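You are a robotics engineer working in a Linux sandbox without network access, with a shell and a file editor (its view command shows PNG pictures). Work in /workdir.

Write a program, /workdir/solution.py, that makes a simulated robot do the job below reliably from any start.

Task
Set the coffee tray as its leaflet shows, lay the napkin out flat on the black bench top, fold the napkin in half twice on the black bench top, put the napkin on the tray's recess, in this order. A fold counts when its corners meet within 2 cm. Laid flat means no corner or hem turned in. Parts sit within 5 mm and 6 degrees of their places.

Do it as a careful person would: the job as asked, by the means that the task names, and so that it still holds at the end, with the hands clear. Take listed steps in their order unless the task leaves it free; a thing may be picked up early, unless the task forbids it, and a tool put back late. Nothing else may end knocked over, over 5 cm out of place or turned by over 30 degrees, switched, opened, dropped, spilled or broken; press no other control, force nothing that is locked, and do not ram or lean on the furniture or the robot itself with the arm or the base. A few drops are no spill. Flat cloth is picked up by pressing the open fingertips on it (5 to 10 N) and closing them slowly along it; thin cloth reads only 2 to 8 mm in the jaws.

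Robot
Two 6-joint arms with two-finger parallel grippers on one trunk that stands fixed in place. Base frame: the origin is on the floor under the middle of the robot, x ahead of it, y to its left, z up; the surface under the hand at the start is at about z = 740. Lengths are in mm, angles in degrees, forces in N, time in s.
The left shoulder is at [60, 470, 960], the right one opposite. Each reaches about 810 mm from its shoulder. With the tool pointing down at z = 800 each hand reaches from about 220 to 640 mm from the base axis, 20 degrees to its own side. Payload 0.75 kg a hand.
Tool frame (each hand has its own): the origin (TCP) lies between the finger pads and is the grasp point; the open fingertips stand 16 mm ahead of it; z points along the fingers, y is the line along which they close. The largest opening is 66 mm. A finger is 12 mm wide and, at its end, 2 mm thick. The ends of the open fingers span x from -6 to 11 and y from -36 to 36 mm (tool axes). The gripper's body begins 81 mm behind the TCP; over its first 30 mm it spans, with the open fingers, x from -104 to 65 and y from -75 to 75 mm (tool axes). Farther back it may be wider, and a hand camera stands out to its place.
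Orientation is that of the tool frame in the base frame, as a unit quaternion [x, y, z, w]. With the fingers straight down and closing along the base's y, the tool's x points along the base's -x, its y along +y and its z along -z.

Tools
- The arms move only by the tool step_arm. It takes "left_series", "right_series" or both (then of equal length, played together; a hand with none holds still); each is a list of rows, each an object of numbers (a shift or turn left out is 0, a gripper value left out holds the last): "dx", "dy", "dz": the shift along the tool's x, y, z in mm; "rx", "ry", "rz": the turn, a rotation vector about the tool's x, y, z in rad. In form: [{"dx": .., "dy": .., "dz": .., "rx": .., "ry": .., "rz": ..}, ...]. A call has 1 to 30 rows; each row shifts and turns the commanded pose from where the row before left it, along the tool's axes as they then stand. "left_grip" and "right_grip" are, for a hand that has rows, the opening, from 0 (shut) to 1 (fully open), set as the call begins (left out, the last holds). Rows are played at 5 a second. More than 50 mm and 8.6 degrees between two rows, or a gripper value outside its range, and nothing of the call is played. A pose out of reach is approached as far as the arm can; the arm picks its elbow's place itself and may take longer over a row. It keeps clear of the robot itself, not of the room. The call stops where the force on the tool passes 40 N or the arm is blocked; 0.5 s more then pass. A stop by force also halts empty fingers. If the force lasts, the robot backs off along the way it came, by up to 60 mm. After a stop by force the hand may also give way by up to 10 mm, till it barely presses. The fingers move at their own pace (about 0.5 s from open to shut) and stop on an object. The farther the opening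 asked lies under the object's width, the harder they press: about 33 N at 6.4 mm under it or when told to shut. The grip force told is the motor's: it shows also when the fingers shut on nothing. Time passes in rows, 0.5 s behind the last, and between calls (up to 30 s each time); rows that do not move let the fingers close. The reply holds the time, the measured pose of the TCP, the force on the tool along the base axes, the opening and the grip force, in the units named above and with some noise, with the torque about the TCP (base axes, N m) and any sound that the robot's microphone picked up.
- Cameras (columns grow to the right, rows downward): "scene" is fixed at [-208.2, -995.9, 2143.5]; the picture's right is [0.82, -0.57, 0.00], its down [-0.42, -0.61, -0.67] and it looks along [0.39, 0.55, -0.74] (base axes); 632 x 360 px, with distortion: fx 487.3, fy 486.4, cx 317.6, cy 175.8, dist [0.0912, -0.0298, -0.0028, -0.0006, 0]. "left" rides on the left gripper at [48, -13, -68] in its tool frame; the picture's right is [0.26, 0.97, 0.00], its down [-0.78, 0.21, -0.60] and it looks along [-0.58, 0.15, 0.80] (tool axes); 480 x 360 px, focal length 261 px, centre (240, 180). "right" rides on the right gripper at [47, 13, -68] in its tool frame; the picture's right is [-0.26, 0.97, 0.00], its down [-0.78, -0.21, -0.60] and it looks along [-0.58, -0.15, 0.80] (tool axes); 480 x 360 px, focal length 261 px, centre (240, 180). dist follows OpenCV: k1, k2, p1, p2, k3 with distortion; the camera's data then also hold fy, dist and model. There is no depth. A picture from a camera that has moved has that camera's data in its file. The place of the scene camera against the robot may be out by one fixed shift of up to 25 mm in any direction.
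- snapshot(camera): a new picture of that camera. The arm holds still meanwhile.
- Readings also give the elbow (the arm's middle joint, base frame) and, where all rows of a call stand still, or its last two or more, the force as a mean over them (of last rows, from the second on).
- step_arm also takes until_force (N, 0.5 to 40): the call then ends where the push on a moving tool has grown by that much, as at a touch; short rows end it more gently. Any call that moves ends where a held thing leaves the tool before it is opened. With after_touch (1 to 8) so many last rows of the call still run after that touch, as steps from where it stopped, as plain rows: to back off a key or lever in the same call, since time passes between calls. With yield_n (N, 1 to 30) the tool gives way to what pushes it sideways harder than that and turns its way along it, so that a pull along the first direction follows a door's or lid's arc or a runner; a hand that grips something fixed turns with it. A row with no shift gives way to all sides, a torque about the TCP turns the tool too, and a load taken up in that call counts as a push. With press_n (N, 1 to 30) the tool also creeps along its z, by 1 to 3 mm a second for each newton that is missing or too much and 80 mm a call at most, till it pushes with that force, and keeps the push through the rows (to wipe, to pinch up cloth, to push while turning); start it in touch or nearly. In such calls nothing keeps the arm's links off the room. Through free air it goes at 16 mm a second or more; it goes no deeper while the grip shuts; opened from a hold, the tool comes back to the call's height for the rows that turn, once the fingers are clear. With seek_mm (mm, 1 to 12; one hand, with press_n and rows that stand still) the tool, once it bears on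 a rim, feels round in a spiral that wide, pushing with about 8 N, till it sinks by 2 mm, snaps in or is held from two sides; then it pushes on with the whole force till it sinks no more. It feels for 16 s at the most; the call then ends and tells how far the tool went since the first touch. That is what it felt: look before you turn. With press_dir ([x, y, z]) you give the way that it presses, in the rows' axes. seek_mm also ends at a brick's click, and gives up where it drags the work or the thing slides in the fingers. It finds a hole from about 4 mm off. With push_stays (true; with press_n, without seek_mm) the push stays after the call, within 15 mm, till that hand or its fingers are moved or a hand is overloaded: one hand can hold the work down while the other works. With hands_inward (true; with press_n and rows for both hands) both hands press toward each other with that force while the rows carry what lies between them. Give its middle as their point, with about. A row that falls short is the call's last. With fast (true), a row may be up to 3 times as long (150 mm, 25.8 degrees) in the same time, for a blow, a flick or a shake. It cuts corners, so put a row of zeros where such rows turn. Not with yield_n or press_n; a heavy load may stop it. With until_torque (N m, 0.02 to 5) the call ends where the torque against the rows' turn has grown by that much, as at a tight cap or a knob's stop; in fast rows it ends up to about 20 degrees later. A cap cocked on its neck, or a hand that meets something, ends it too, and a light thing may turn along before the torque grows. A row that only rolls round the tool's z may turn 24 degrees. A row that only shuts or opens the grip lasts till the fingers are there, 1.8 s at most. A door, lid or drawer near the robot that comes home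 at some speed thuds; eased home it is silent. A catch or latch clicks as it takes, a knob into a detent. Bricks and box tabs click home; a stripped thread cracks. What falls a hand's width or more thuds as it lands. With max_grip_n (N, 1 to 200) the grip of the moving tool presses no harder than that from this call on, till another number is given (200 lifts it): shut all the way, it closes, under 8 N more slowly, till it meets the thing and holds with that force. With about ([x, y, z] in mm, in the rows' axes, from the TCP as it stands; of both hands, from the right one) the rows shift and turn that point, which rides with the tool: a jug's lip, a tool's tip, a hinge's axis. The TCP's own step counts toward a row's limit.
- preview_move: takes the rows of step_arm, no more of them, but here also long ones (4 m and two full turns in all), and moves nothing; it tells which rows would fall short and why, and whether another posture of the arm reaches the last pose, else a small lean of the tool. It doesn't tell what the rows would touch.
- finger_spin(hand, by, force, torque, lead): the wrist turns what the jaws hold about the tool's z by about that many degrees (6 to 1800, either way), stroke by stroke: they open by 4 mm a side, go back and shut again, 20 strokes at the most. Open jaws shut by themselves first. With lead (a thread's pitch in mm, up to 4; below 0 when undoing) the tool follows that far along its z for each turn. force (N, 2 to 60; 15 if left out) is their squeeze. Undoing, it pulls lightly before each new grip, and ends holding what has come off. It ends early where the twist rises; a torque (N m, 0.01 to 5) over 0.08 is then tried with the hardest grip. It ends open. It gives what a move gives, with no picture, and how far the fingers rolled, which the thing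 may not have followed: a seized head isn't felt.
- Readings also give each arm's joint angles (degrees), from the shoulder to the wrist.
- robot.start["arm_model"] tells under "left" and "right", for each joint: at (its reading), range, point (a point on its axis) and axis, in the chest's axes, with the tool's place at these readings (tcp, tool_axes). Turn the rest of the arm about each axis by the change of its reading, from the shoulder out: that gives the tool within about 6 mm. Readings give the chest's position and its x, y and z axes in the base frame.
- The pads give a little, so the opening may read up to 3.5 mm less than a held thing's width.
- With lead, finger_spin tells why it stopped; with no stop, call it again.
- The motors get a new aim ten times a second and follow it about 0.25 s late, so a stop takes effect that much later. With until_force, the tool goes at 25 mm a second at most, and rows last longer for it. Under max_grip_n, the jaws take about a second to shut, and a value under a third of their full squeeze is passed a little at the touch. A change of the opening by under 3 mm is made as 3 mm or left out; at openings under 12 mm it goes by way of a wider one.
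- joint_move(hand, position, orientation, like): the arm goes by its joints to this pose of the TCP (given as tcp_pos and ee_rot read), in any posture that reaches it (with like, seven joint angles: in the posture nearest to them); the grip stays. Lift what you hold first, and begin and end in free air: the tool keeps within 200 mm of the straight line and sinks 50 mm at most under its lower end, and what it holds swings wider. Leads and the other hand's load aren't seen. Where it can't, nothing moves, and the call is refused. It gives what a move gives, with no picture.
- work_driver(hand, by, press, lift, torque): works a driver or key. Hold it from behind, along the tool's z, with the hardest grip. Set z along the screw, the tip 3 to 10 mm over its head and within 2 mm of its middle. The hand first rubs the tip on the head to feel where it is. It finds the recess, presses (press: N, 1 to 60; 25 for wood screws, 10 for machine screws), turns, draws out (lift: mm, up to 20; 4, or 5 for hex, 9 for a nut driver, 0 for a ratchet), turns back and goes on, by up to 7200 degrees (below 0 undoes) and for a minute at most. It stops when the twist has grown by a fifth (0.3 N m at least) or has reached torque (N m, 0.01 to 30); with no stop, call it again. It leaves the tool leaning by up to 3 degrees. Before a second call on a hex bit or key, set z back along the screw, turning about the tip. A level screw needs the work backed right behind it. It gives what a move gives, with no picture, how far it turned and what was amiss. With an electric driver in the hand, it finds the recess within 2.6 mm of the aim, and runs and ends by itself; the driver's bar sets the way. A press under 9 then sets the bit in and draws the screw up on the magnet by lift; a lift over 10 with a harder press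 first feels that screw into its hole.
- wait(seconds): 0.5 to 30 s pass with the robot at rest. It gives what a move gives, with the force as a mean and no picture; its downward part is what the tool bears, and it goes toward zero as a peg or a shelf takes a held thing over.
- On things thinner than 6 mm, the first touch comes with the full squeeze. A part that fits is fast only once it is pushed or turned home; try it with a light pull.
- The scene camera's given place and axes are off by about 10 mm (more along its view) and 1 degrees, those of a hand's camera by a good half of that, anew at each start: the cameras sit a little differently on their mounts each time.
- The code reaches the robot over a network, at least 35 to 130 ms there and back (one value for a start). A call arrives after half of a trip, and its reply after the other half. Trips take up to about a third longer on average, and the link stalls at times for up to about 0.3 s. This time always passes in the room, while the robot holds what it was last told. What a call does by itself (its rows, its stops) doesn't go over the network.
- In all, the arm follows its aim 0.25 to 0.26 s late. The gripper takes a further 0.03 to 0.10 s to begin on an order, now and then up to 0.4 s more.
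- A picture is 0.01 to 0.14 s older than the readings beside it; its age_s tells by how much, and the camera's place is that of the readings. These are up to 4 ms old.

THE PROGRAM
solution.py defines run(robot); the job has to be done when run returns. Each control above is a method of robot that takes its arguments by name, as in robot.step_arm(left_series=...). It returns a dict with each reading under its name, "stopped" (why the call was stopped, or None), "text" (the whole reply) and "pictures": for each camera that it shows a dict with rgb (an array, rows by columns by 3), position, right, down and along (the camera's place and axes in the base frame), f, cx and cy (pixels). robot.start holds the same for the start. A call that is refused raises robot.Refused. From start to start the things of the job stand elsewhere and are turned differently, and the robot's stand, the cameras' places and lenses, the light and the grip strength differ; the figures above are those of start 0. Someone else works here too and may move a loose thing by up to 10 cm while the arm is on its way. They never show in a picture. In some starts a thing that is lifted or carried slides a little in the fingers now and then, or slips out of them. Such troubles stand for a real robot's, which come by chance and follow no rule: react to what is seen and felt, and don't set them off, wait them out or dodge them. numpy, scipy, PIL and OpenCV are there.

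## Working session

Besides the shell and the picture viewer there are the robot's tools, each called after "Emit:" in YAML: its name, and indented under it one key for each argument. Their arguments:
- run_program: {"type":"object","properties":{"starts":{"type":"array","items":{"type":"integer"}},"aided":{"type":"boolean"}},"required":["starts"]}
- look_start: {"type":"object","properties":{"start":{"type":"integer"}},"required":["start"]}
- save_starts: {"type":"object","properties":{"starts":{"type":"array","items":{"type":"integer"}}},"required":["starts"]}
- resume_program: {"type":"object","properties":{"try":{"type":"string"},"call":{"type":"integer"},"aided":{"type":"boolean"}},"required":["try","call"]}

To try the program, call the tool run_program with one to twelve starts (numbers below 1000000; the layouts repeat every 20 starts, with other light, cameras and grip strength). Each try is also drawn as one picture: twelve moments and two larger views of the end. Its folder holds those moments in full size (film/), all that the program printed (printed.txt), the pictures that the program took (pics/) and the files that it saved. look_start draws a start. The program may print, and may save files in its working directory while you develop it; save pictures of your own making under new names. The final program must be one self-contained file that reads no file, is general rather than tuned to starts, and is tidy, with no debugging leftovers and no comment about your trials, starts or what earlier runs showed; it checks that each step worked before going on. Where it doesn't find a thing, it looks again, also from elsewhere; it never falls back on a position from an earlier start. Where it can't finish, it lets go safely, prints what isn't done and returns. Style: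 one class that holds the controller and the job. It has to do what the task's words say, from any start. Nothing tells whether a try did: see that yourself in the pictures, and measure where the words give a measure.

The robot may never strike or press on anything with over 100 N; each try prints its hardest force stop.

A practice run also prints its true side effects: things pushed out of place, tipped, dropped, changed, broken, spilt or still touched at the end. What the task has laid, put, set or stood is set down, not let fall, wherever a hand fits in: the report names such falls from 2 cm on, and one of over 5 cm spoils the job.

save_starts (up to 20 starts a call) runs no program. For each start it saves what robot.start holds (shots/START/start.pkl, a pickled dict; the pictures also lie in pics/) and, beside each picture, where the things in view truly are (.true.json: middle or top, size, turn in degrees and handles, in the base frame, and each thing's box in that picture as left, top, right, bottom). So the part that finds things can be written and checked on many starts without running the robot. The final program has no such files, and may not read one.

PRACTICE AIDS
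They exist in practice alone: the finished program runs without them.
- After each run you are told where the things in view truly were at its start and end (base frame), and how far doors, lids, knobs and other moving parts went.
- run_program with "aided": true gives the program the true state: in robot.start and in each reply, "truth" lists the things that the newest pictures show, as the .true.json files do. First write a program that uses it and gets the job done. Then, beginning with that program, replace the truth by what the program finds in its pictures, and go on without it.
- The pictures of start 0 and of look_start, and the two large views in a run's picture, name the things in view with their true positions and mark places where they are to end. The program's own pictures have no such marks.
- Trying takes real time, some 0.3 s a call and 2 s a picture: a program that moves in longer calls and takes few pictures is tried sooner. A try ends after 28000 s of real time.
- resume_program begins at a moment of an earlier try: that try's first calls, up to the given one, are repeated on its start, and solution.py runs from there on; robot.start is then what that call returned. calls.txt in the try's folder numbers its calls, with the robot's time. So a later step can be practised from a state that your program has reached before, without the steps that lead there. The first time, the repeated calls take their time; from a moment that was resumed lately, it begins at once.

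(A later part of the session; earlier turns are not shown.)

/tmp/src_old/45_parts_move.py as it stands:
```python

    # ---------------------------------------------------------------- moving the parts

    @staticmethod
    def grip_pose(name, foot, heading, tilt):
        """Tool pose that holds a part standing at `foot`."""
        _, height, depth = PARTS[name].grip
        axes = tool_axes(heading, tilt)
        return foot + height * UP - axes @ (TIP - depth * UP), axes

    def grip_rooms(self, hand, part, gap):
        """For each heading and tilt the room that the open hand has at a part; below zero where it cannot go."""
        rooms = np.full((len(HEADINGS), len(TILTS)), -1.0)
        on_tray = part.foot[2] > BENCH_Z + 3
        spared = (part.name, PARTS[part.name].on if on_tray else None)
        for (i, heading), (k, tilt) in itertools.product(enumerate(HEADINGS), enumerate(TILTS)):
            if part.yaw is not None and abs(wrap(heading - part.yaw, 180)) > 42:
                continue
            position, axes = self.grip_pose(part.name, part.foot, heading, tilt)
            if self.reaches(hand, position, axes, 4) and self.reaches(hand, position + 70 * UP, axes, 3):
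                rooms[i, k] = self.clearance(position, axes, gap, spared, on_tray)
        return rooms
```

```bash
cd /workdir; cat src/40_room.py src/42_parts_see.py
```

```text
    # ---------------------------------------------------------------- keeping clear

    @staticmethod
    def skin(corners, pitch):
        """Points on the faces of a six-sided piece, given by its corners in the order of `box_corners`."""
        cube = corners.reshape(2, 2, 2, 3)
        counts = [int(length(np.diff(cube, axis=k)).max() / pitch) + 2 for k in range(3)]
        shares = np.stack(np.meshgrid(*[np.linspace(0, 1, n) for n in counts], indexing="ij"), -1).reshape(-1, 3)
        shares = shares[np.any((shares == 0) | (shares == 1), 1)]
        a, b, c = (np.stack([1 - share, share], 1) for share in shares.T)
        return np.einsum("ni,nj,nk,ijkl->nl", a, b, c, cube)

    def gripper_skin(self, gap):
        """Points on the gripper's surface in the tool frame: those of the fingers, and those of the body."""
        key = round(gap)
        if key not in self.skins:
            self.skins[key] = (np.vstack([self.skin(piece, 7.0) for piece in self.finger_pieces(key)]),
                               np.vstack([self.skin(box_corners(*box), 14.0) for box in BODY_BOXES]))
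        return self.skins[key]

    def room_around(self, points, spared=(), tray=True):
        """Least distance of these points from the fixtures, the tray and all parts but the spared ones."""
        if not self.estimate[TRAY_POSE].any():
            return np.inf
        u, v, z = self.to_tray(points, self.bench).T
        room = min((WALL_U - u).min(), np.maximum(v - CLUTTER_V, z - CLUTTER_Z).min(),
                   *(np.maximum(0.89 * (foot - u) + 0.45 * (z - BENCH_Z), side * (end - v)).min() for foot, end, side in LEAFLETS))
        if tray:
            local = self.to_tray(points)
            rim = np.where(local[:, 0] > PLATE_U + 3, PLATE_Z, RIM_Z)
            room = min(room, np.maximum((np.abs(local[:, :2]) - TRAY_HALF).max(1), z - rim).min())
        for name, part in self.parts.items():
            if name not in spared:
                room = min(room, self.distance_to(self.posts(part), points))
        return room

    def clearance(self, position, axes, gap, spared=(), over_tray=False):
        """Room around the gripper; its fingers may come near the spared parts, the bench and, if so told, the tray."""
        fingers, body = (position + points @ axes.T for points in self.gripper_skin(gap))
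        return min(self.room_around(fingers, spared, not over_tray), self.room_around(body), body[:, 2].min() - BENCH_Z)

    @staticmethod
    def posts(part):
        """Upright cylinders that hold a part, each as x, y, radius and top."""
        spec = PARTS[part.name]
        posts = [[*part.foot[:2], spec.radius, part.foot[2] + spec.height]]
        if spec.lug and part.yaw is None:
            posts[0][2] = sum(spec.lug)
        elif spec.lug:
            posts.append([*(part.foot + spec.lug[0] * direction(part.yaw))[:2], spec.lug[1], posts[0][3]])
        return np.array(posts)

    @staticmethod
    def distance_to(posts, points):
        return min(np.maximum(np.hypot(points[:, 0] - x, points[:, 1] - y) - radius, points[:, 2] - top).min()
                   for x, y, radius, top in posts)

    def part_hull(self, part):
        """Points around a part."""
        ring = direction(np.arange(0, 360, 30))
        return np.vstack([[x, y, z] + 1.04 * radius * ring for x, y, radius, top in self.posts(part)
                          for z in (part.foot[2], top)])

    # ---------------------------------------------------------------- seeing the parts

    @staticmethod
    def hues(view):
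        """The picture as log(R/G), log(G/B) and log brightness, each counted from the black bench's."""
        if not hasattr(view, "hues"):
            red, green, blue = np.log(view.rgb + 8).transpose(2, 0, 1)
            hues = np.dstack([red - green, green - blue, (red + green + blue) / 3])
            grey = hues[(view.free > 0) & (np.abs(hues[..., 0]) < 0.13) & (hues[..., 1] < 0.08) & (hues[..., 2] < 4.9)]
            view.hues = hues - (np.median(grey, 0) if len(grey) > 3000 else np.float32([0.0, -0.07, 4.3]))
        return view.hues

    @staticmethod
    def likeness(hues, hue):
        """How well colours match a part's, from 0 to 1."""
        spread = np.array([0.07 + 0.4 * abs(hue[0]), 0.1 + 0.5 * abs(hue[1]), 0.6], np.float32)
        return np.exp(-0.5 * np.sum(((hues - np.float32(hue)) / spread) ** 2, -1))

    def rim_scores(self, name, views, grid):
        """How well a part's rim and colour show in the pictures, for its foot at each point of a 1 mm grid."""
        spec = PARTS[name]
        offsets = self.level_grid((-32, -32), (33, 33), 0.0, 1.0)
        radii, angles = length(offsets), 2 * np.radians(bearing(offsets.T).T)
        ring = np.float32(sum(np.exp(-0.5 * ((radii - radius) / (0.6 + 0.1 * spec.bulge)) ** 2) for radius in spec.rim[1:]))
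        patch = np.float32((radii >= spec.patch[0]) & (radii <= spec.patch[1]))
        layers = np.zeros((4,) + grid.shape[:2], np.float32)
        for view in views:
            points = grid + spec.rim[0] * UP
            seen = self.from_above(view, view.free, points) * np.clip((480 - length(points - view.eye)) / 150, 0, 1)
            hues = self.from_above(view, self.hues(view), points)
            dx, dy = np.gradient(hues, axis=(0, 1))
            power = np.sum(dx * dx + dy * dy, 2) + 0.03 ** 2
            layers += seen * np.array([np.sum(dx * dx - dy * dy, 2) / power, np.sum(2 * dx * dy, 2) / power,
                                       self.likeness(hues, spec.hue), np.ones_like(power)])

        def mean(layer, kernel, whole):
            total, seen = (cv2.filter2D(a, -1, np.float32(k), borderType=cv2.BORDER_CONSTANT)
                           for a, k in ((layer, kernel), (layers[3], whole)))
            return total / (seen + 0.15 * whole.sum())

        edge = mean(layers[0], ring * np.cos(angles), ring) + mean(layers[1], ring * np.sin(angles), ring)
        colour = mean(layers[2], patch, patch)
        return edge, 0.3 + 0.15 * colour if name == "glass" else colour

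    @staticmethod
    def rim_points(spec, pose, radius, eye, count=60):
        """Points of a part's rim, or of a rounded part's outline, as seen from `eye`; `pose` is foot and lean."""
        axes, ring = spin([pose[3], pose[4], 0.0]), direction(np.arange(count) * 360.0 / count)
        middle = pose[:3] + spec.rim[0] * axes[:, 2]
        rise = np.zeros((count, 1))
        if spec.bulge:
            sight = (eye - middle) @ axes / [radius, radius, spec.bulge]
            level = ring @ sight[:, None]
            rise = np.arcsin(np.minimum(1 / np.hypot(level, sight[2]), 1)) - np.arctan2(level, sight[2])
        return middle + (radius * np.cos(rise) * ring + spec.bulge * np.sin(rise) * UP) @ axes.T

    def rim_strength(self, view, spec, pose, offsets, count=60):
        """Strength of the rim's edges around a part at radial offsets, and where they are in sight."""
        strength, seen = 0.0, True
        for radius in spec.rim[1:]:
            inner, outer = (self.project(view, self.rim_points(spec, pose, radius + k, view.eye, count)) for k in (0, 1))
            lines = inner[:, None] + offsets[:, None] * (outer - inner)[:, None]
            slope = length(np.gradient(sample(self.hues(view), lines), offsets, axis=1))
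            strength, seen = strength + np.sqrt(slope), seen & (sample(view.free, lines) > 0.99)
        return strength / len(spec.rim[1:]), seen

    def fit_rim(self, guess, views, doubt, reach=3.0, heading=0.0):
        """A part with its foot and lean fitted to the rim in the pictures.

        `doubt` tells how far these may be from the guess, along and across `heading`.
        """
        spec, start = PARTS[guess.name], np.r_[guess.foot, guess.lean]
        frame = np.eye(5)
        frame[:2, :2] = frame[3:, 3:] = turn("z", heading)[:2, :2]
        plain = np.ones(60, bool)
        if guess.name == "jug" and guess.yaw is not None:
            plain = np.abs(wrap(np.arange(60) * 6.0 - guess.yaw)) > 45
        pose, radius = start.copy(), np.mean(spec.rim[1:])
        for reach in np.maximum(reach * np.array([1, 1, 0.6, 0.35, 0]), 1.3 + 0.06 * spec.bulge):
            rows, misses, shown = [], [], 0
            for view in views:
                offsets = np.arange(-reach - 0.5, reach + 0.6, 0.25)
                strength, seen = self.rim_strength(view, spec, pose, offsets)
                miss, found = self.peaks(strength, offsets, seen & plain[:, None], 0.2)
                pixels, outer = (self.project(view, self.rim_points(spec, pose, radius + k, view.eye)) for k in (0, 1))
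                normals = (np.roll(pixels, 1, 0) - np.roll(pixels, -1, 0))[:, ::-1] * [-1, 1]
                moved = [self.project(view, self.rim_points(spec, pose + 0.01 * e, radius, view.eye)) for e in np.eye(5)]
                slopes = np.sum((np.array(moved) - pixels) * normals, 2) / (0.01 * np.sum((outer - pixels) * normals, 1))
                rows.append(slopes.T[found])
                misses.append(miss[found])
                shown += seen[plain, len(offsets) // 2].sum()
            step, _, left = self.robust_fit(np.vstack(rows), np.concatenate(misses), max(0.6, reach / 3),
                                            frame / np.square(doubt) @ frame.T, start - pose)
            pose += step
        share = np.sum(np.abs(left) < 0.45 + 0.04 * spec.bulge) / max(shown, 20)
        return Record(name=guess.name, foot=pose[:3], lean=pose[3:], yaw=guess.yaw, share=share, shown=shown)

    def find_yaw(self, part, views):
        """Bearing of the jug's spout, the cup's handle or a lobe of the pumpkin; None if it does not show."""
        spec, pose, axes = PARTS[part.name], np.r_[part.foot, part.lean], spin([*part.lean, 0.0])
        angles = np.arange(360.0)
        score, weight = np.zeros(360), np.full(360, 1e-3)

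        def ring(view, radius, height, aside=0.0):
            points = radius * direction(angles) + aside * direction(angles + 90) + height * UP
            pixels = self.project(view, part.foot + points @ axes.T)
            return sample(self.hues(view), pixels), sample(view.free, pixels)

        for view in views:
            if part.name == "jug":
                offsets = np.arange(-2, 9, 0.25)
                strength, seen = self.rim_strength(view, spec, pose, offsets, 360)
                for aside in range(-44, 45, 2):
                    out = int(round(4 * (2 + 5.5 * max(0, 1 - abs(aside) / 42) ** 1.5)))
                    score += np.roll((strength[:, out] - strength[:, 8]) * seen[:, out], -aside)
                    weight += np.roll(seen[:, out], -aside)
            elif part.name == "cup":
                for radius, height in ((31, 43), (35, 43), (39, 40), (41, 34)):
                    rings = [ring(view, radius, height, aside) for aside in (-7, -2, 0, 2, 7)]
                    seen = np.prod([free for _, free in rings], 0)
                    score += seen * sum(k * hues[:, 0] for k, (hues, _) in zip((1.5, -1, -1, -1, 1.5), rings))
                    weight += seen
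            else:
                offsets = np.arange(-3.5, 3.6, 0.25)
                strength, seen = self.rim_strength(view, spec, pose, offsets, 360)
                miss, found = self.peaks(strength, offsets, seen, 0.2)
                scallops = found * (miss - ndimage.median_filter(miss, 37, mode="wrap"))
                score += np.clip(scallops, -1, 1) @ np.cos(10 * np.radians(angles[:, None] - angles))
                weight += found.sum()
        score = ndimage.gaussian_filter1d(score / (weight + 0.1 * weight.max()), 2, mode="wrap")
        part.yaw_score = score.max() #DEV
        return wrap(float(score.argmax())) if score.max() > {"jug": 0.025, "cup": 0.12, "pumpkin": 0.0}[part.name] else None

    @staticmethod
    def upright(name, foot, yaw=None):
        return Record(name=name, foot=foot, lean=np.zeros(2), yaw=yaw)

    def measure(self, guess, views, reach=3.0):
        """An upright part near the guess with its place and turn as the pictures show them; None if it is not there."""
        foot = guess.foot
        grid = self.level_grid(foot[:2] - 40 - reach, foot[:2] + 41 + reach, foot[2], 1.0)
        ring, colour = self.rim_scores(guess.name, views, grid)
        best = np.unravel_index(np.where(length(grid - foot) < reach, ring + colour, 0).argmax(), ring.shape)
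        part = self.fit_rim(self.upright(guess.name, grid[best], guess.yaw), views, [3, 3, 0.1, 0.1, 0.1])
        if PARTS[part.name].yaw is not None:
            part.yaw = self.find_yaw(part, views)
        self.log("measure", part.name, len(views), "%.2f+%.2f" % (ring[best], colour[best]), "share %.2f/%d" % (part.share, part.shown), (part.foot - foot)[:2], part.yaw) #DEV
        clear = part.share > 0.25 and part.share * part.shown > min(10 * len(views), 30)
        return part if clear and ring[best] > 0.2 and colour[best] > 0.25 else None

    def find_parts(self, views):
        """Takes the places of all parts that are not yet set from these pictures."""
        self.parts = {name: self.parts[name] for name in self.done}
        grid = self.on_tray(self.level_grid(*PARTS_AREA, BENCH_Z, 1.0), self.bench)
        local = self.to_tray(grid)
        beyond = (np.abs(local[..., :2]) - TRAY_HALF).max(-1)
        grid[beyond < 0, 2] = np.where(local[beyond < 0, 0] > PLATE_U, PLATE_Z, RECESS_Z)
        likely = np.where(grid[..., 2] == PLATE_Z, 0.7, 1.0) * ((beyond > 12) | (beyond < 0))
        for names in (set(PARTS) - {"glass"}, {"glass"}):
            scores = {name: sum(self.rim_scores(name, views, grid)) for name in names - set(self.parts)}
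            while scores:
                for part in self.parts.values():
                    likely *= length((grid - part.foot)[..., :2]) > PARTS[part.name].radius + 16
                name = max(scores, key=lambda name: (scores[name] * likely).max())
                score, found = scores.pop(name) * likely, []
                while len(found) < 5 and not (any(found) and name != "glass"):
                    foot = grid[np.unravel_index(score.argmax(), score.shape)]
                    found.append(self.measure(self.upright(name, foot), views))
                    score *= length(grid - foot) > 10
                if any(found):
                    self.parts[name] = max(filter(None, found), key=lambda part: part.share ** 2 * part.shown)
            views = [Record(**{**vars(view), "free": self.tray_free(view)}) for view in views]

    def survey_parts(self, aside=0.0):
        """Looks over the bench and the tray for the parts, and from other sides too while one is missing."""
        self.use("right")
        views = []
        for aside in aside + np.array([0.0, 35.0, -35.0]):
            for u, v in ((-40, -30), (-130, -215), (0, -215), (130, -210), (240, -160)):
                place = self.on_tray([u, v, RIM_Z], self.bench)
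                views.append(self.look_down("right", place, 290, bearing(place - self.shoulder("right")) + aside))
            self.calibrate(views[-5], drift=1.0) or self.calibrate(views[-5], search=True)
            self.find_parts(views)
            if len(self.parts) == len(PARTS):
                break
        self.check_parts() #DEV
```

```bash
cd /workdir; cat src/45_parts_move.py src/80_dev.py exp/p4.py
```

```text
    # ---------------------------------------------------------------- planning the parts' moves

    @staticmethod
    def grip_pose(name, foot, heading, tilt):
        """Tool pose that holds a part."""
        _, height, depth = PARTS[name].grip
        axes = tool_axes(heading, tilt)
        height += 5 * abs(axes[2, 0]) + depth * abs(axes[2, 2])
        return foot + height * UP - axes @ (TIP - depth * UP), axes

    @staticmethod
    def open_gap(name, play=14.0):
        return min(OPENING, PARTS[name].grip[0] + play)

    def hold_costs(self, hand, part, gap, turned=0.0):
        """How awkward it is to hold a part at each heading (plus `turned`) and tilt; infinite where it cannot be."""
        spec, costs = PARTS[part.name], np.full((len(HEADINGS), len(TILTS)), np.inf)
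        if length((part.foot - self.shoulder(hand))[:2]) > 780:
            return costs
        for (i, heading), (k, tilt) in itertools.product(enumerate(HEADINGS + turned), enumerate(TILTS)):
            position, axes = self.grip_pose(part.name, part.foot, heading, tilt)
            if spec.lug and part.yaw is not None and abs(wrap(heading - part.yaw, 180)) > 42:
                continue
            if self.reaches(hand, position, axes, 4) and self.reaches(hand, position + 70 * UP, axes, 3):
                room = self.clearance(position, axes, gap, (part.name, spec.on), part.foot[2] > BENCH_Z + 3)
                q = self.joints_for(hand, position, axes)
                if room > 3:
                    costs[i, k] = (0.25 * abs(tilt) + 0.4 * max(0, tilt - 20) + 0.03 * abs(q[5]) + 0.05 * abs(q[3])
                                   + 0.5 * max(0, 45 - q[2]) + 60 / room)
        return costs

    def route(self, hand, part, goal, heading, turned, tilt):
        """Tool poses that take a part upright to over its goal, as low over the bench as can be; or None."""
        hull = self.part_hull(part) - part.foot
        hull, shift = np.vstack([hull, hull * [0.5, 0.5, 1]]), goal.foot - part.foot
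        shares = np.linspace(0, 1, int(max(length(shift) / 14, abs(turned) / 6)) + 2)
        steps = np.abs(np.arange(len(shares)) - np.arange(len(shares))[:, None])
        best, lowest = None, np.inf
        for bow in (0, 25, -25, 50, -50, 80, -80):
            feet = part.foot + np.outer(shares, shift) + np.outer(np.sin(np.pi * shares), bow * unit(np.cross(shift, UP)))
            feet[:, 2] = np.r_[part.foot[2] + 9, np.full(len(shares) - 2, BENCH_Z + 9), goal.foot[2] + 22]
            for foot, share in zip(feet, shares):
                room = 0.0
                while room < 7.9 and foot[2] < BENCH_Z + 120 and feet[:, 2].mean() + 0.06 * abs(bow) < lowest:
                    pose = self.grip_pose(part.name, foot, heading + share * turned, tilt)
                    room = min(self.clearance(*pose, PARTS[part.name].grip[0], (part.name,)),
                               self.room_around(foot + hull @ turn("z", share * turned).T, (part.name,)))
                    foot[2] += max(8 - room, 3) * (room < 7.9)
                if room < 7.9:
                    break
            else:
                feet[:, 2] = (feet[:, 2] - 14 * np.maximum(steps - 1, 0)).max(1)
                poses = [self.grip_pose(part.name, foot, heading + share * turned, tilt) for foot, share in zip(feet, shares)]
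                smooth = np.abs(np.diff([self.joints_for(hand, *pose) for pose in poses], axis=0)).max() < 30
                height = feet[:, 2].mean() + 0.06 * abs(bow)
                if height < lowest and smooth and all(self.reaches(hand, *pose, 2) for pose in poses):
                    best, lowest = poses, height
                elif not smooth:
                    break
        return best

    def plan_move(self, part, goal):
        """The best hand, hold and route to move a part to a goal, or None; the goal's yaw may be open."""
        spec, pitch, options = PARTS[part.name], HEADINGS[1] - HEADINGS[0], []
        fixed = goal.yaw is not None and part.yaw is not None
        wanted, period = (wrap(goal.yaw - part.yaw, spec.period), spec.period) if fixed else (0.0, pitch)
        for hand in SIDE:
            taking = self.hold_costs(hand, part, self.open_gap(part.name))
            if np.isfinite(taking).any():
                leaving = self.hold_costs(hand, goal, self.open_gap(part.name, 10), wanted)
                for turned in wanted + period * np.arange(-(270 // period) - 1, 270 // period + 2):
                    costs = taking + np.roll(leaving, -round((turned - wanted) / pitch), 0) + 0.02 * abs(turned)
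                    options += [(costs[i, k], hand, HEADINGS[i], turned, TILTS[k]) for i, k in np.argwhere(np.isfinite(costs))]
        for cost, hand, heading, turned, tilt in sorted(options)[:40]:
            poses = self.route(hand, part, goal, heading, turned, tilt)
            if poses:
                return Record(part=part, goal=goal, hand=hand, heading=heading, turned=turned, tilt=tilt, poses=poses, cost=cost)
        return None

    def place_of(self, name):
        """A part as it is to stand on the tray."""
        spec = PARTS[name]
        return self.upright(name, self.on_tray([*SEATS[spec.on or name][:2], spec.foot]),
                            None if spec.yaw is None else spec.yaw + self.estimate[TRAY_POSE][2])

    def plan_relay(self, part):
        """A move of a part into the recess, from where it can reach its own place; or None."""
        place = self.place_of(part.name)
        for u, v in ((-100, 0), (-100, -55), (-100, 55), (-30, -50), (-30, 50)):
            foot = self.on_tray([u, v, RECESS_Z])
            if all(length(other.foot - foot) > 70 for other in self.parts.values()):
                for yaw in (place.yaw, None) if PARTS[part.name].lug else (None,):
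                    plan = self.plan_move(part, self.upright(part.name, foot, yaw))
                    if plan:
                        plan.goal.yaw = None if part.yaw is None else part.yaw + plan.turned
                        onward = self.plan_move(plan.goal, place)
                        if onward:
                            plan.cost = max(plan.cost, onward.cost) + 15
                            return plan
        return None

    def next_move(self, name):
        """The move that brings a part on: to its place, into the recess, or a neighbour out of its way."""
        part, place = self.parts[name], self.place_of(name)
        plans = [self.plan_move(part, place)]
        if plans[0] is None or plans[0].cost > 45:
            plans.append(self.plan_relay(part))
        if any(plans):
            return min(filter(None, plans), key=lambda plan: plan.cost)
        loose = [other for other in self.parts.values() if other is not part and other.name not in self.done]
        loose = [other for other in loose if length(other.foot - part.foot) < 160]
        known, blocks = self.parts, {}
        for other in loose:
            self.parts = {key: value for key, value in known.items() if value is not other}
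            blocks[other.name] = any(np.isfinite(self.hold_costs(hand, part, self.open_gap(name))).any() for hand in SIDE)
        self.parts = known
        loose.sort(key=lambda other: (not blocks[other.name], length(other.foot - part.foot)))
        return next(filter(None, map(self.plan_relay, loose)), None)

    # ---------------------------------------------------------------- moving the parts

    def holds_part(self, hand, name):
        return abs(self.gap[hand] + 1 - PARTS[name].grip[0]) < 4.5

    def pick(self, plan):
        """Looks at a part once more from just over it, and grips it; tells how it sits in the tool, or None."""
        hand, part, spec = plan.hand, plan.part, PARTS[plan.part.name]
        position, axes = self.grip_pose(part.name, part.foot, plan.heading, plan.tilt)
        above, gap = (spec.height - spec.grip[1] + 20) * UP, self.open_gap(part.name)
        self.use(hand)
        self.swing_to(hand, position + above + 35 * UP, axes, gap=OPENING)
        self.line_to(hand, position + above, axes, rest=3)
        seen = self.measure(part, [self.snap(hand)], 7.0)
        self.check_parts() #DEV
        if seen is None or (spec.lug and None not in (seen.yaw, part.yaw) and abs(wrap(seen.yaw - part.yaw)) > 25):
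            self.line_to(hand, position + above + 40 * UP, axes)
            return None
        if seen.yaw is None or (part.yaw is not None and abs(wrap(seen.yaw - part.yaw, spec.period)) > 12):
            seen.yaw = part.yaw
        self.parts[part.name] = seen
        position, axes = self.grip_pose(part.name, seen.foot, plan.heading, plan.tilt)
        self.line_to(hand, position + above - 12 * UP, axes, gap=gap, rest=3)
        self.settle(hand, position + above - 12 * UP, axes, TIP, within=(1.5, 4, 1.5), tries=3)
        if self.line_to(hand, position + UP, axes, step=6, rest=3):
            self.settle(hand, position, axes, TIP, within=(1.5, 1.2, 1.5), tries=3)
            self.log("at", self.tip(hand) - position - axes @ TIP, len(self.trace)); self.trace = []; grasp = self.pose(hand) #DEV
            self.set_gap(hand, 0, max_grip_n=GRIP)
            self.set_gap(hand, 0)
            self.log("gripped", self.gap[hand], self.reply[hand + "_gripper_force"], self.pose(hand)[0] - grasp[0]) #DEV
            if self.holds_part(hand, part.name):
                position, axes = self.pose(hand)
                return Record(name=part.name, foot=(seen.foot - position) @ axes * [1, 0, 1],
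                              axes=axes.T @ turn("z", seen.yaw or 0.0), turned=seen.yaw is not None)
        self.release(hand, gap)
        return None

    def release(self, hand, gap):
        """Opens the fingers and lifts them straight off."""
        self.set_gap(hand, gap)
        position, axes = self.pose(hand)
        self.line_to(hand, position + 60 * UP, axes, step=15, rest=3)

    def held_part(self, hold, view):
        """The part in the fingers as a picture shows it; the hold is corrected if it has slid."""
        position, axes = view.tool
        now = axes @ hold.axes
        guess = Record(name=hold.name, foot=position + axes @ hold.foot, lean=np.degrees([-now[1, 2], now[0, 2]]),
                       yaw=bearing(now[:, 0]) if hold.turned else None)
        doubt = [3, 0.5, 1, 0.1, 0.1] if PARTS[hold.name].bulge else [3, 0.5, 3, 0.7, 4]
        part = self.fit_rim(guess, [view], doubt, 4.0, bearing(axes[:, 1]) - 90)
        self.log("in hand", hold.name, "%.2f/%d" % (part.share, part.shown), (part.foot - guess.foot) @ axes, part.lean - guess.lean, "true", self.miss_of(guess)) #DEV
        if part.share < 0.55 or (length(part.foot - guess.foot) < 3.2 and length(part.lean - guess.lean) < 5.5):
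            return guess
        hold.foot = (part.foot - position) @ axes
        hold.axes = axes.T @ spin([*part.lean, 0.0]) @ turn("z", bearing(now[:, 0]))
        return part

    def set_down(self, hand, hold, goal):
        """Lowers a held part onto its goal, and feels for the seat if it stays on the edge."""
        yaw = bearing(self.pose(hand)[1] @ hold.axes[:, 0])
        if goal.yaw is not None and hold.turned:
            yaw += wrap(goal.yaw - yaw, PARTS[hold.name].period)
        axes = turn("z", yaw) @ hold.axes.T
        position = goal.foot - axes @ hold.foot

        def left():
            now, now_axes = self.pose(hand)
            return now + now_axes @ hold.foot - goal.foot

        self.line_to(hand, position + 12 * UP, axes, step=8, rest=3)
        self.settle(hand, position + 11 * UP, axes, hold.foot, within=(0.8, 2.5, 1.2))
        self.log("over", left(), len(self.trace)); self.trace = [] #DEV
        self.line_to(hand, position - 1.5 * UP, axes, step=2.5, rest=4)
        self.log("down", left(), self.reply[hand + "_ft_force"]) #DEV
        if left()[2] > 3:
            self.settle(hand, position - UP, axes, hold.foot, within=(1.0, 3.5, 3), tries=2)
            self.log("again", left(), self.reply[hand + "_ft_force"]) #DEV
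        if left()[2] > 3.5:
            self.note(self.robot.step_arm(**{hand + "_series": [{}] * 3}, press_n=6, seek_mm=4, press_dir=(-axes[2]).tolist()))
            self.command[hand] = self.reading[hand]
            self.adrift.add(hand)
            self.log("seek", left(), self.reply[hand + "_ft_force"], self.reply["stopped"], [v for k, v in self.reply.items() if "since" in k]) #DEV

    def move_part(self, plan):
        """Carries out a planned move; tells whether the part was let go at its goal."""
        hand, name, goal = plan.hand, plan.part.name, plan.goal
        self.log("MOVE", name, hand, plan.heading, plan.tilt, round(plan.turned), "lift", round(max(p[0][2] for p in plan.poses) - self.grip_pose(name, plan.part.foot, 0, plan.tilt)[0][2]), "cost", round(plan.cost), goal.foot.round()) #DEV
        hold = self.pick(plan)
        if hold is None:
            return False
        del self.parts[name]
        path = self.straight(hand, self.pose(hand), plan.poses[0], 12) + [self.joints_for(hand, *pose) for pose in plan.poses[1:]]
        self.follow({hand: path}, rest=3)
        if not self.holds_part(hand, name):
            self.log("LOST", self.gap, self.reply["stopped"]) #DEV
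            self.release(hand, self.gap[hand])
            return False
        view, tray = self.snap(hand), self.estimate[TRAY_POSE]
        self.parts[name] = self.held_part(hold, view)
        self.calibrate(view, drift=0.5)
        self.log("tray", getattr(view, "fit", None), self.estimate[TRAY_POSE] - tray) #DEV
        goal.foot = self.on_tray(self.to_tray(goal.foot, tray))
        self.set_down(hand, hold, goal)
        held = self.holds_part(hand, name)
        self.release(hand, self.open_gap(name, 10))
        self.parts[name] = goal
        return held

    def sits_right(self, name, views):
        """Whether the pictures show a part on its place; its entry is brought up to date, or dropped if it is gone."""
        place = self.place_of(name)
        part = self.measure(place, views, 12.0)
        if part is None:
            self.parts.pop(name, None)
            return False
        self.parts[name] = part
        free = self.fit_rim(part, views, [3, 3, 3, 0.1, 0.1] if PARTS[name].bulge else [3, 3, 3, 8, 8])
        turned = 0.0 if part.yaw is None else wrap(part.yaw - place.yaw, PARTS[name].period)
        self.log("CHECK", name, (part.foot - place.foot)[:2], "free", free.foot - place.foot, free.lean, "%.2f" % free.share, round(turned, 1), "true", self.miss_of(place)) #DEV
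        return length(part.foot - place.foot) < 3.8 and length(free.lean) < 5 and abs(turned) < 4.5

    def look_at_tray(self, hand, target, distance):
        """Two pictures, from different sides, of a place on the tray."""
        outward = bearing(target - self.shoulder(hand))
        views = [self.look_down(hand, target, distance, outward + aside) for aside in (-30, 30)]
        for view, drift in zip(views, (2.0, 0.1)):
            self.calibrate(view, drift)
        return views

    def set_part(self, name):
        """Brings one part to its place, whatever comes between."""
        for attempt in range(9):
            plan = self.next_move(name) if name in self.parts else None
            if plan is None or not self.move_part(plan):
                self.survey_parts(15.0 * (attempt % 3 - 1))
            elif plan.part.name == name and length(plan.goal.foot - self.place_of(name).foot) < 10:
                if self.sits_right(name, self.look_at_tray(plan.hand, plan.goal.foot + 20 * UP, 215)):
                    self.done.append(name)
                    return
        raise self.Trouble("the %s could not be set" % name)

    def set_tray(self):
        """Sets all parts in the leaflet's order, then looks them over and sets again what has been disturbed."""
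        self.survey_parts()
        for name in PARTS:
            self.set_part(name)
            self.mark(name) #DEV
        carriers = [spec.on for spec in PARTS.values()]
        self.use("right")
        views = self.look_at_tray("right", self.on_tray([95.0, 0.0, RIM_Z + 20]), 270)
        for name in PARTS:
            if name not in carriers and not self.sits_right(name, views):
                self.parts[name] = self.place_of(name)
                if not self.sits_right(name, self.look_at_tray("right", self.place_of(name).foot + 20 * UP, 215)):
                    self.done.remove(name)
                    self.set_part(name)
            self.parts[name] = self.place_of(name)
    def log(self, *a): #DEV
        print("%6.1f #%d" % (self.reply.get("time_s", 0), getattr(self.robot, "n", 0)), *a, file=open("log.txt", "a")) #DEV
    def peek(self, tag, camera="scene"): #DEV
        r = self.robot.snapshot(camera=camera) #DEV
        cv2.imwrite("peek_%03d_%s.png" % (self.robot.n, tag), np.asarray(r["pictures"][camera]["rgb"])[..., ::-1]) #DEV
        for t in r.get("truth") or []: #DEV
            if t["name"] == "napkin": self.log("TRUTH", tag, np.array(t["own_corners"]).astype(int).tolist(), t["lies_open"], t["top_z"]) #DEV
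    def mark(self, tag, **extra): #DEV
        save(self, self.robot, tag, **extra) #DEV
    def draw(self, tag, outline, corners=(), marks=()): #DEV
        im, grid = self.picture #DEV
        im = np.where(im[..., 1:2] > 0, self.mosaic[..., ::-1] * 1.3, 0).clip(0, 255).astype(np.uint8).copy() #DEV
        px = lambda p: tuple(int(round(v)) for v in (self.to_tray(p) - self.to_tray(grid[0, 0]))[1::-1]) #DEV
        for p, s in zip(outline.points[::3], outline.sighted[::3]) if outline else (): cv2.circle(im, px(p), 0, (0, 255, 0) if s else (255, 0, 255)) #DEV
        for k in corners: #DEV
            cv2.line(im, px(k.tip), px(k.tip + 22 * k.inward), (255, 255, 0)) #DEV
            cv2.putText(im, "%d %d/%d" % (k.angle, *k.runs), px(k.tip), 0, 0.45, (255, 255, 255)) #DEV
        for p in marks: cv2.circle(im, px(p), 3, (255, 0, 0), -1) #DEV
        cv2.imwrite("map_%03d_%s.png" % (self.robot.n, tag), im) #DEV
    def truth(self, name="napkin"): #DEV
        return next((t for t in self.reply.get("truth") or [] if name in t["name"]), None) #DEV
    def tell(self, tag, origin=(0, 0, 0)): #DEV
        t = self.truth() #DEV
        if t: self.log("TRUTH", tag, (np.array(t["own_corners"]) - origin).astype(int).tolist(), t["lies_open"], t["top_z"]) #DEV
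    def true_part(self, name): #DEV
        LONG = dict(glass='small water glass', dish='brass candle dish', pumpkin='mini pumpkin', pot='red sugar pot', jug='little cream jug', saucer='little saucer', cup='green coffee cup', lid='wooden sugar lid', candle='night light candle') #DEV
        t, tray = self.truth(LONG[name]), self.truth("oak coffee tray") #DEV
        if tray: self.true_tray = tray #DEV
        if not t or not hasattr(self, "true_tray"): return None #DEV
        yaw = t["yaw"] + {"jug": 180, "pumpkin": 90}.get(name, 0) #DEV
        c = np.array([*t["centre"][:2], t["foot_top_z"][0]]) - (8.5 * direction(yaw) if name == "cup" else 0) #DEV
        ty = wrap(self.true_tray["yaw"], 90) #DEV
        return self.on_tray(self.to_tray(c, [*self.true_tray["centre"][:2], ty])), yaw - ty + self.estimate[36], t["tilt"] #DEV
    def miss_of(self, part): #DEV
        t = self.true_part(part.name) #DEV
        return t and "%s y%s t%d" % ((t[0] - part.foot).round(1), "" if part.yaw is None else round(wrap(t[1] - part.yaw, PARTS[part.name].period)), t[2]) #DEV
    def check_parts(self): #DEV
        for n, p in self.parts.items(): #DEV
            t = self.true_part(n) #DEV
            if t and (length(t[0] - p.foot) > 4.5 or t[2] > 3): self.log("!! OFF", n, self.miss_of(p)) #DEV
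def run(robot):
    robot=Rec(robot); J=CoffeeTrayJob(robot)
    J.locate_tray()
    for h in SIDE: J.use(h); J.calibrate_arm(h)
    J.mark('survey')
    try: J.set_tray(); J.mark('tray'); J.log('DONE')
    except J.Trouble as e: J.log('TROUBLE',e)
```

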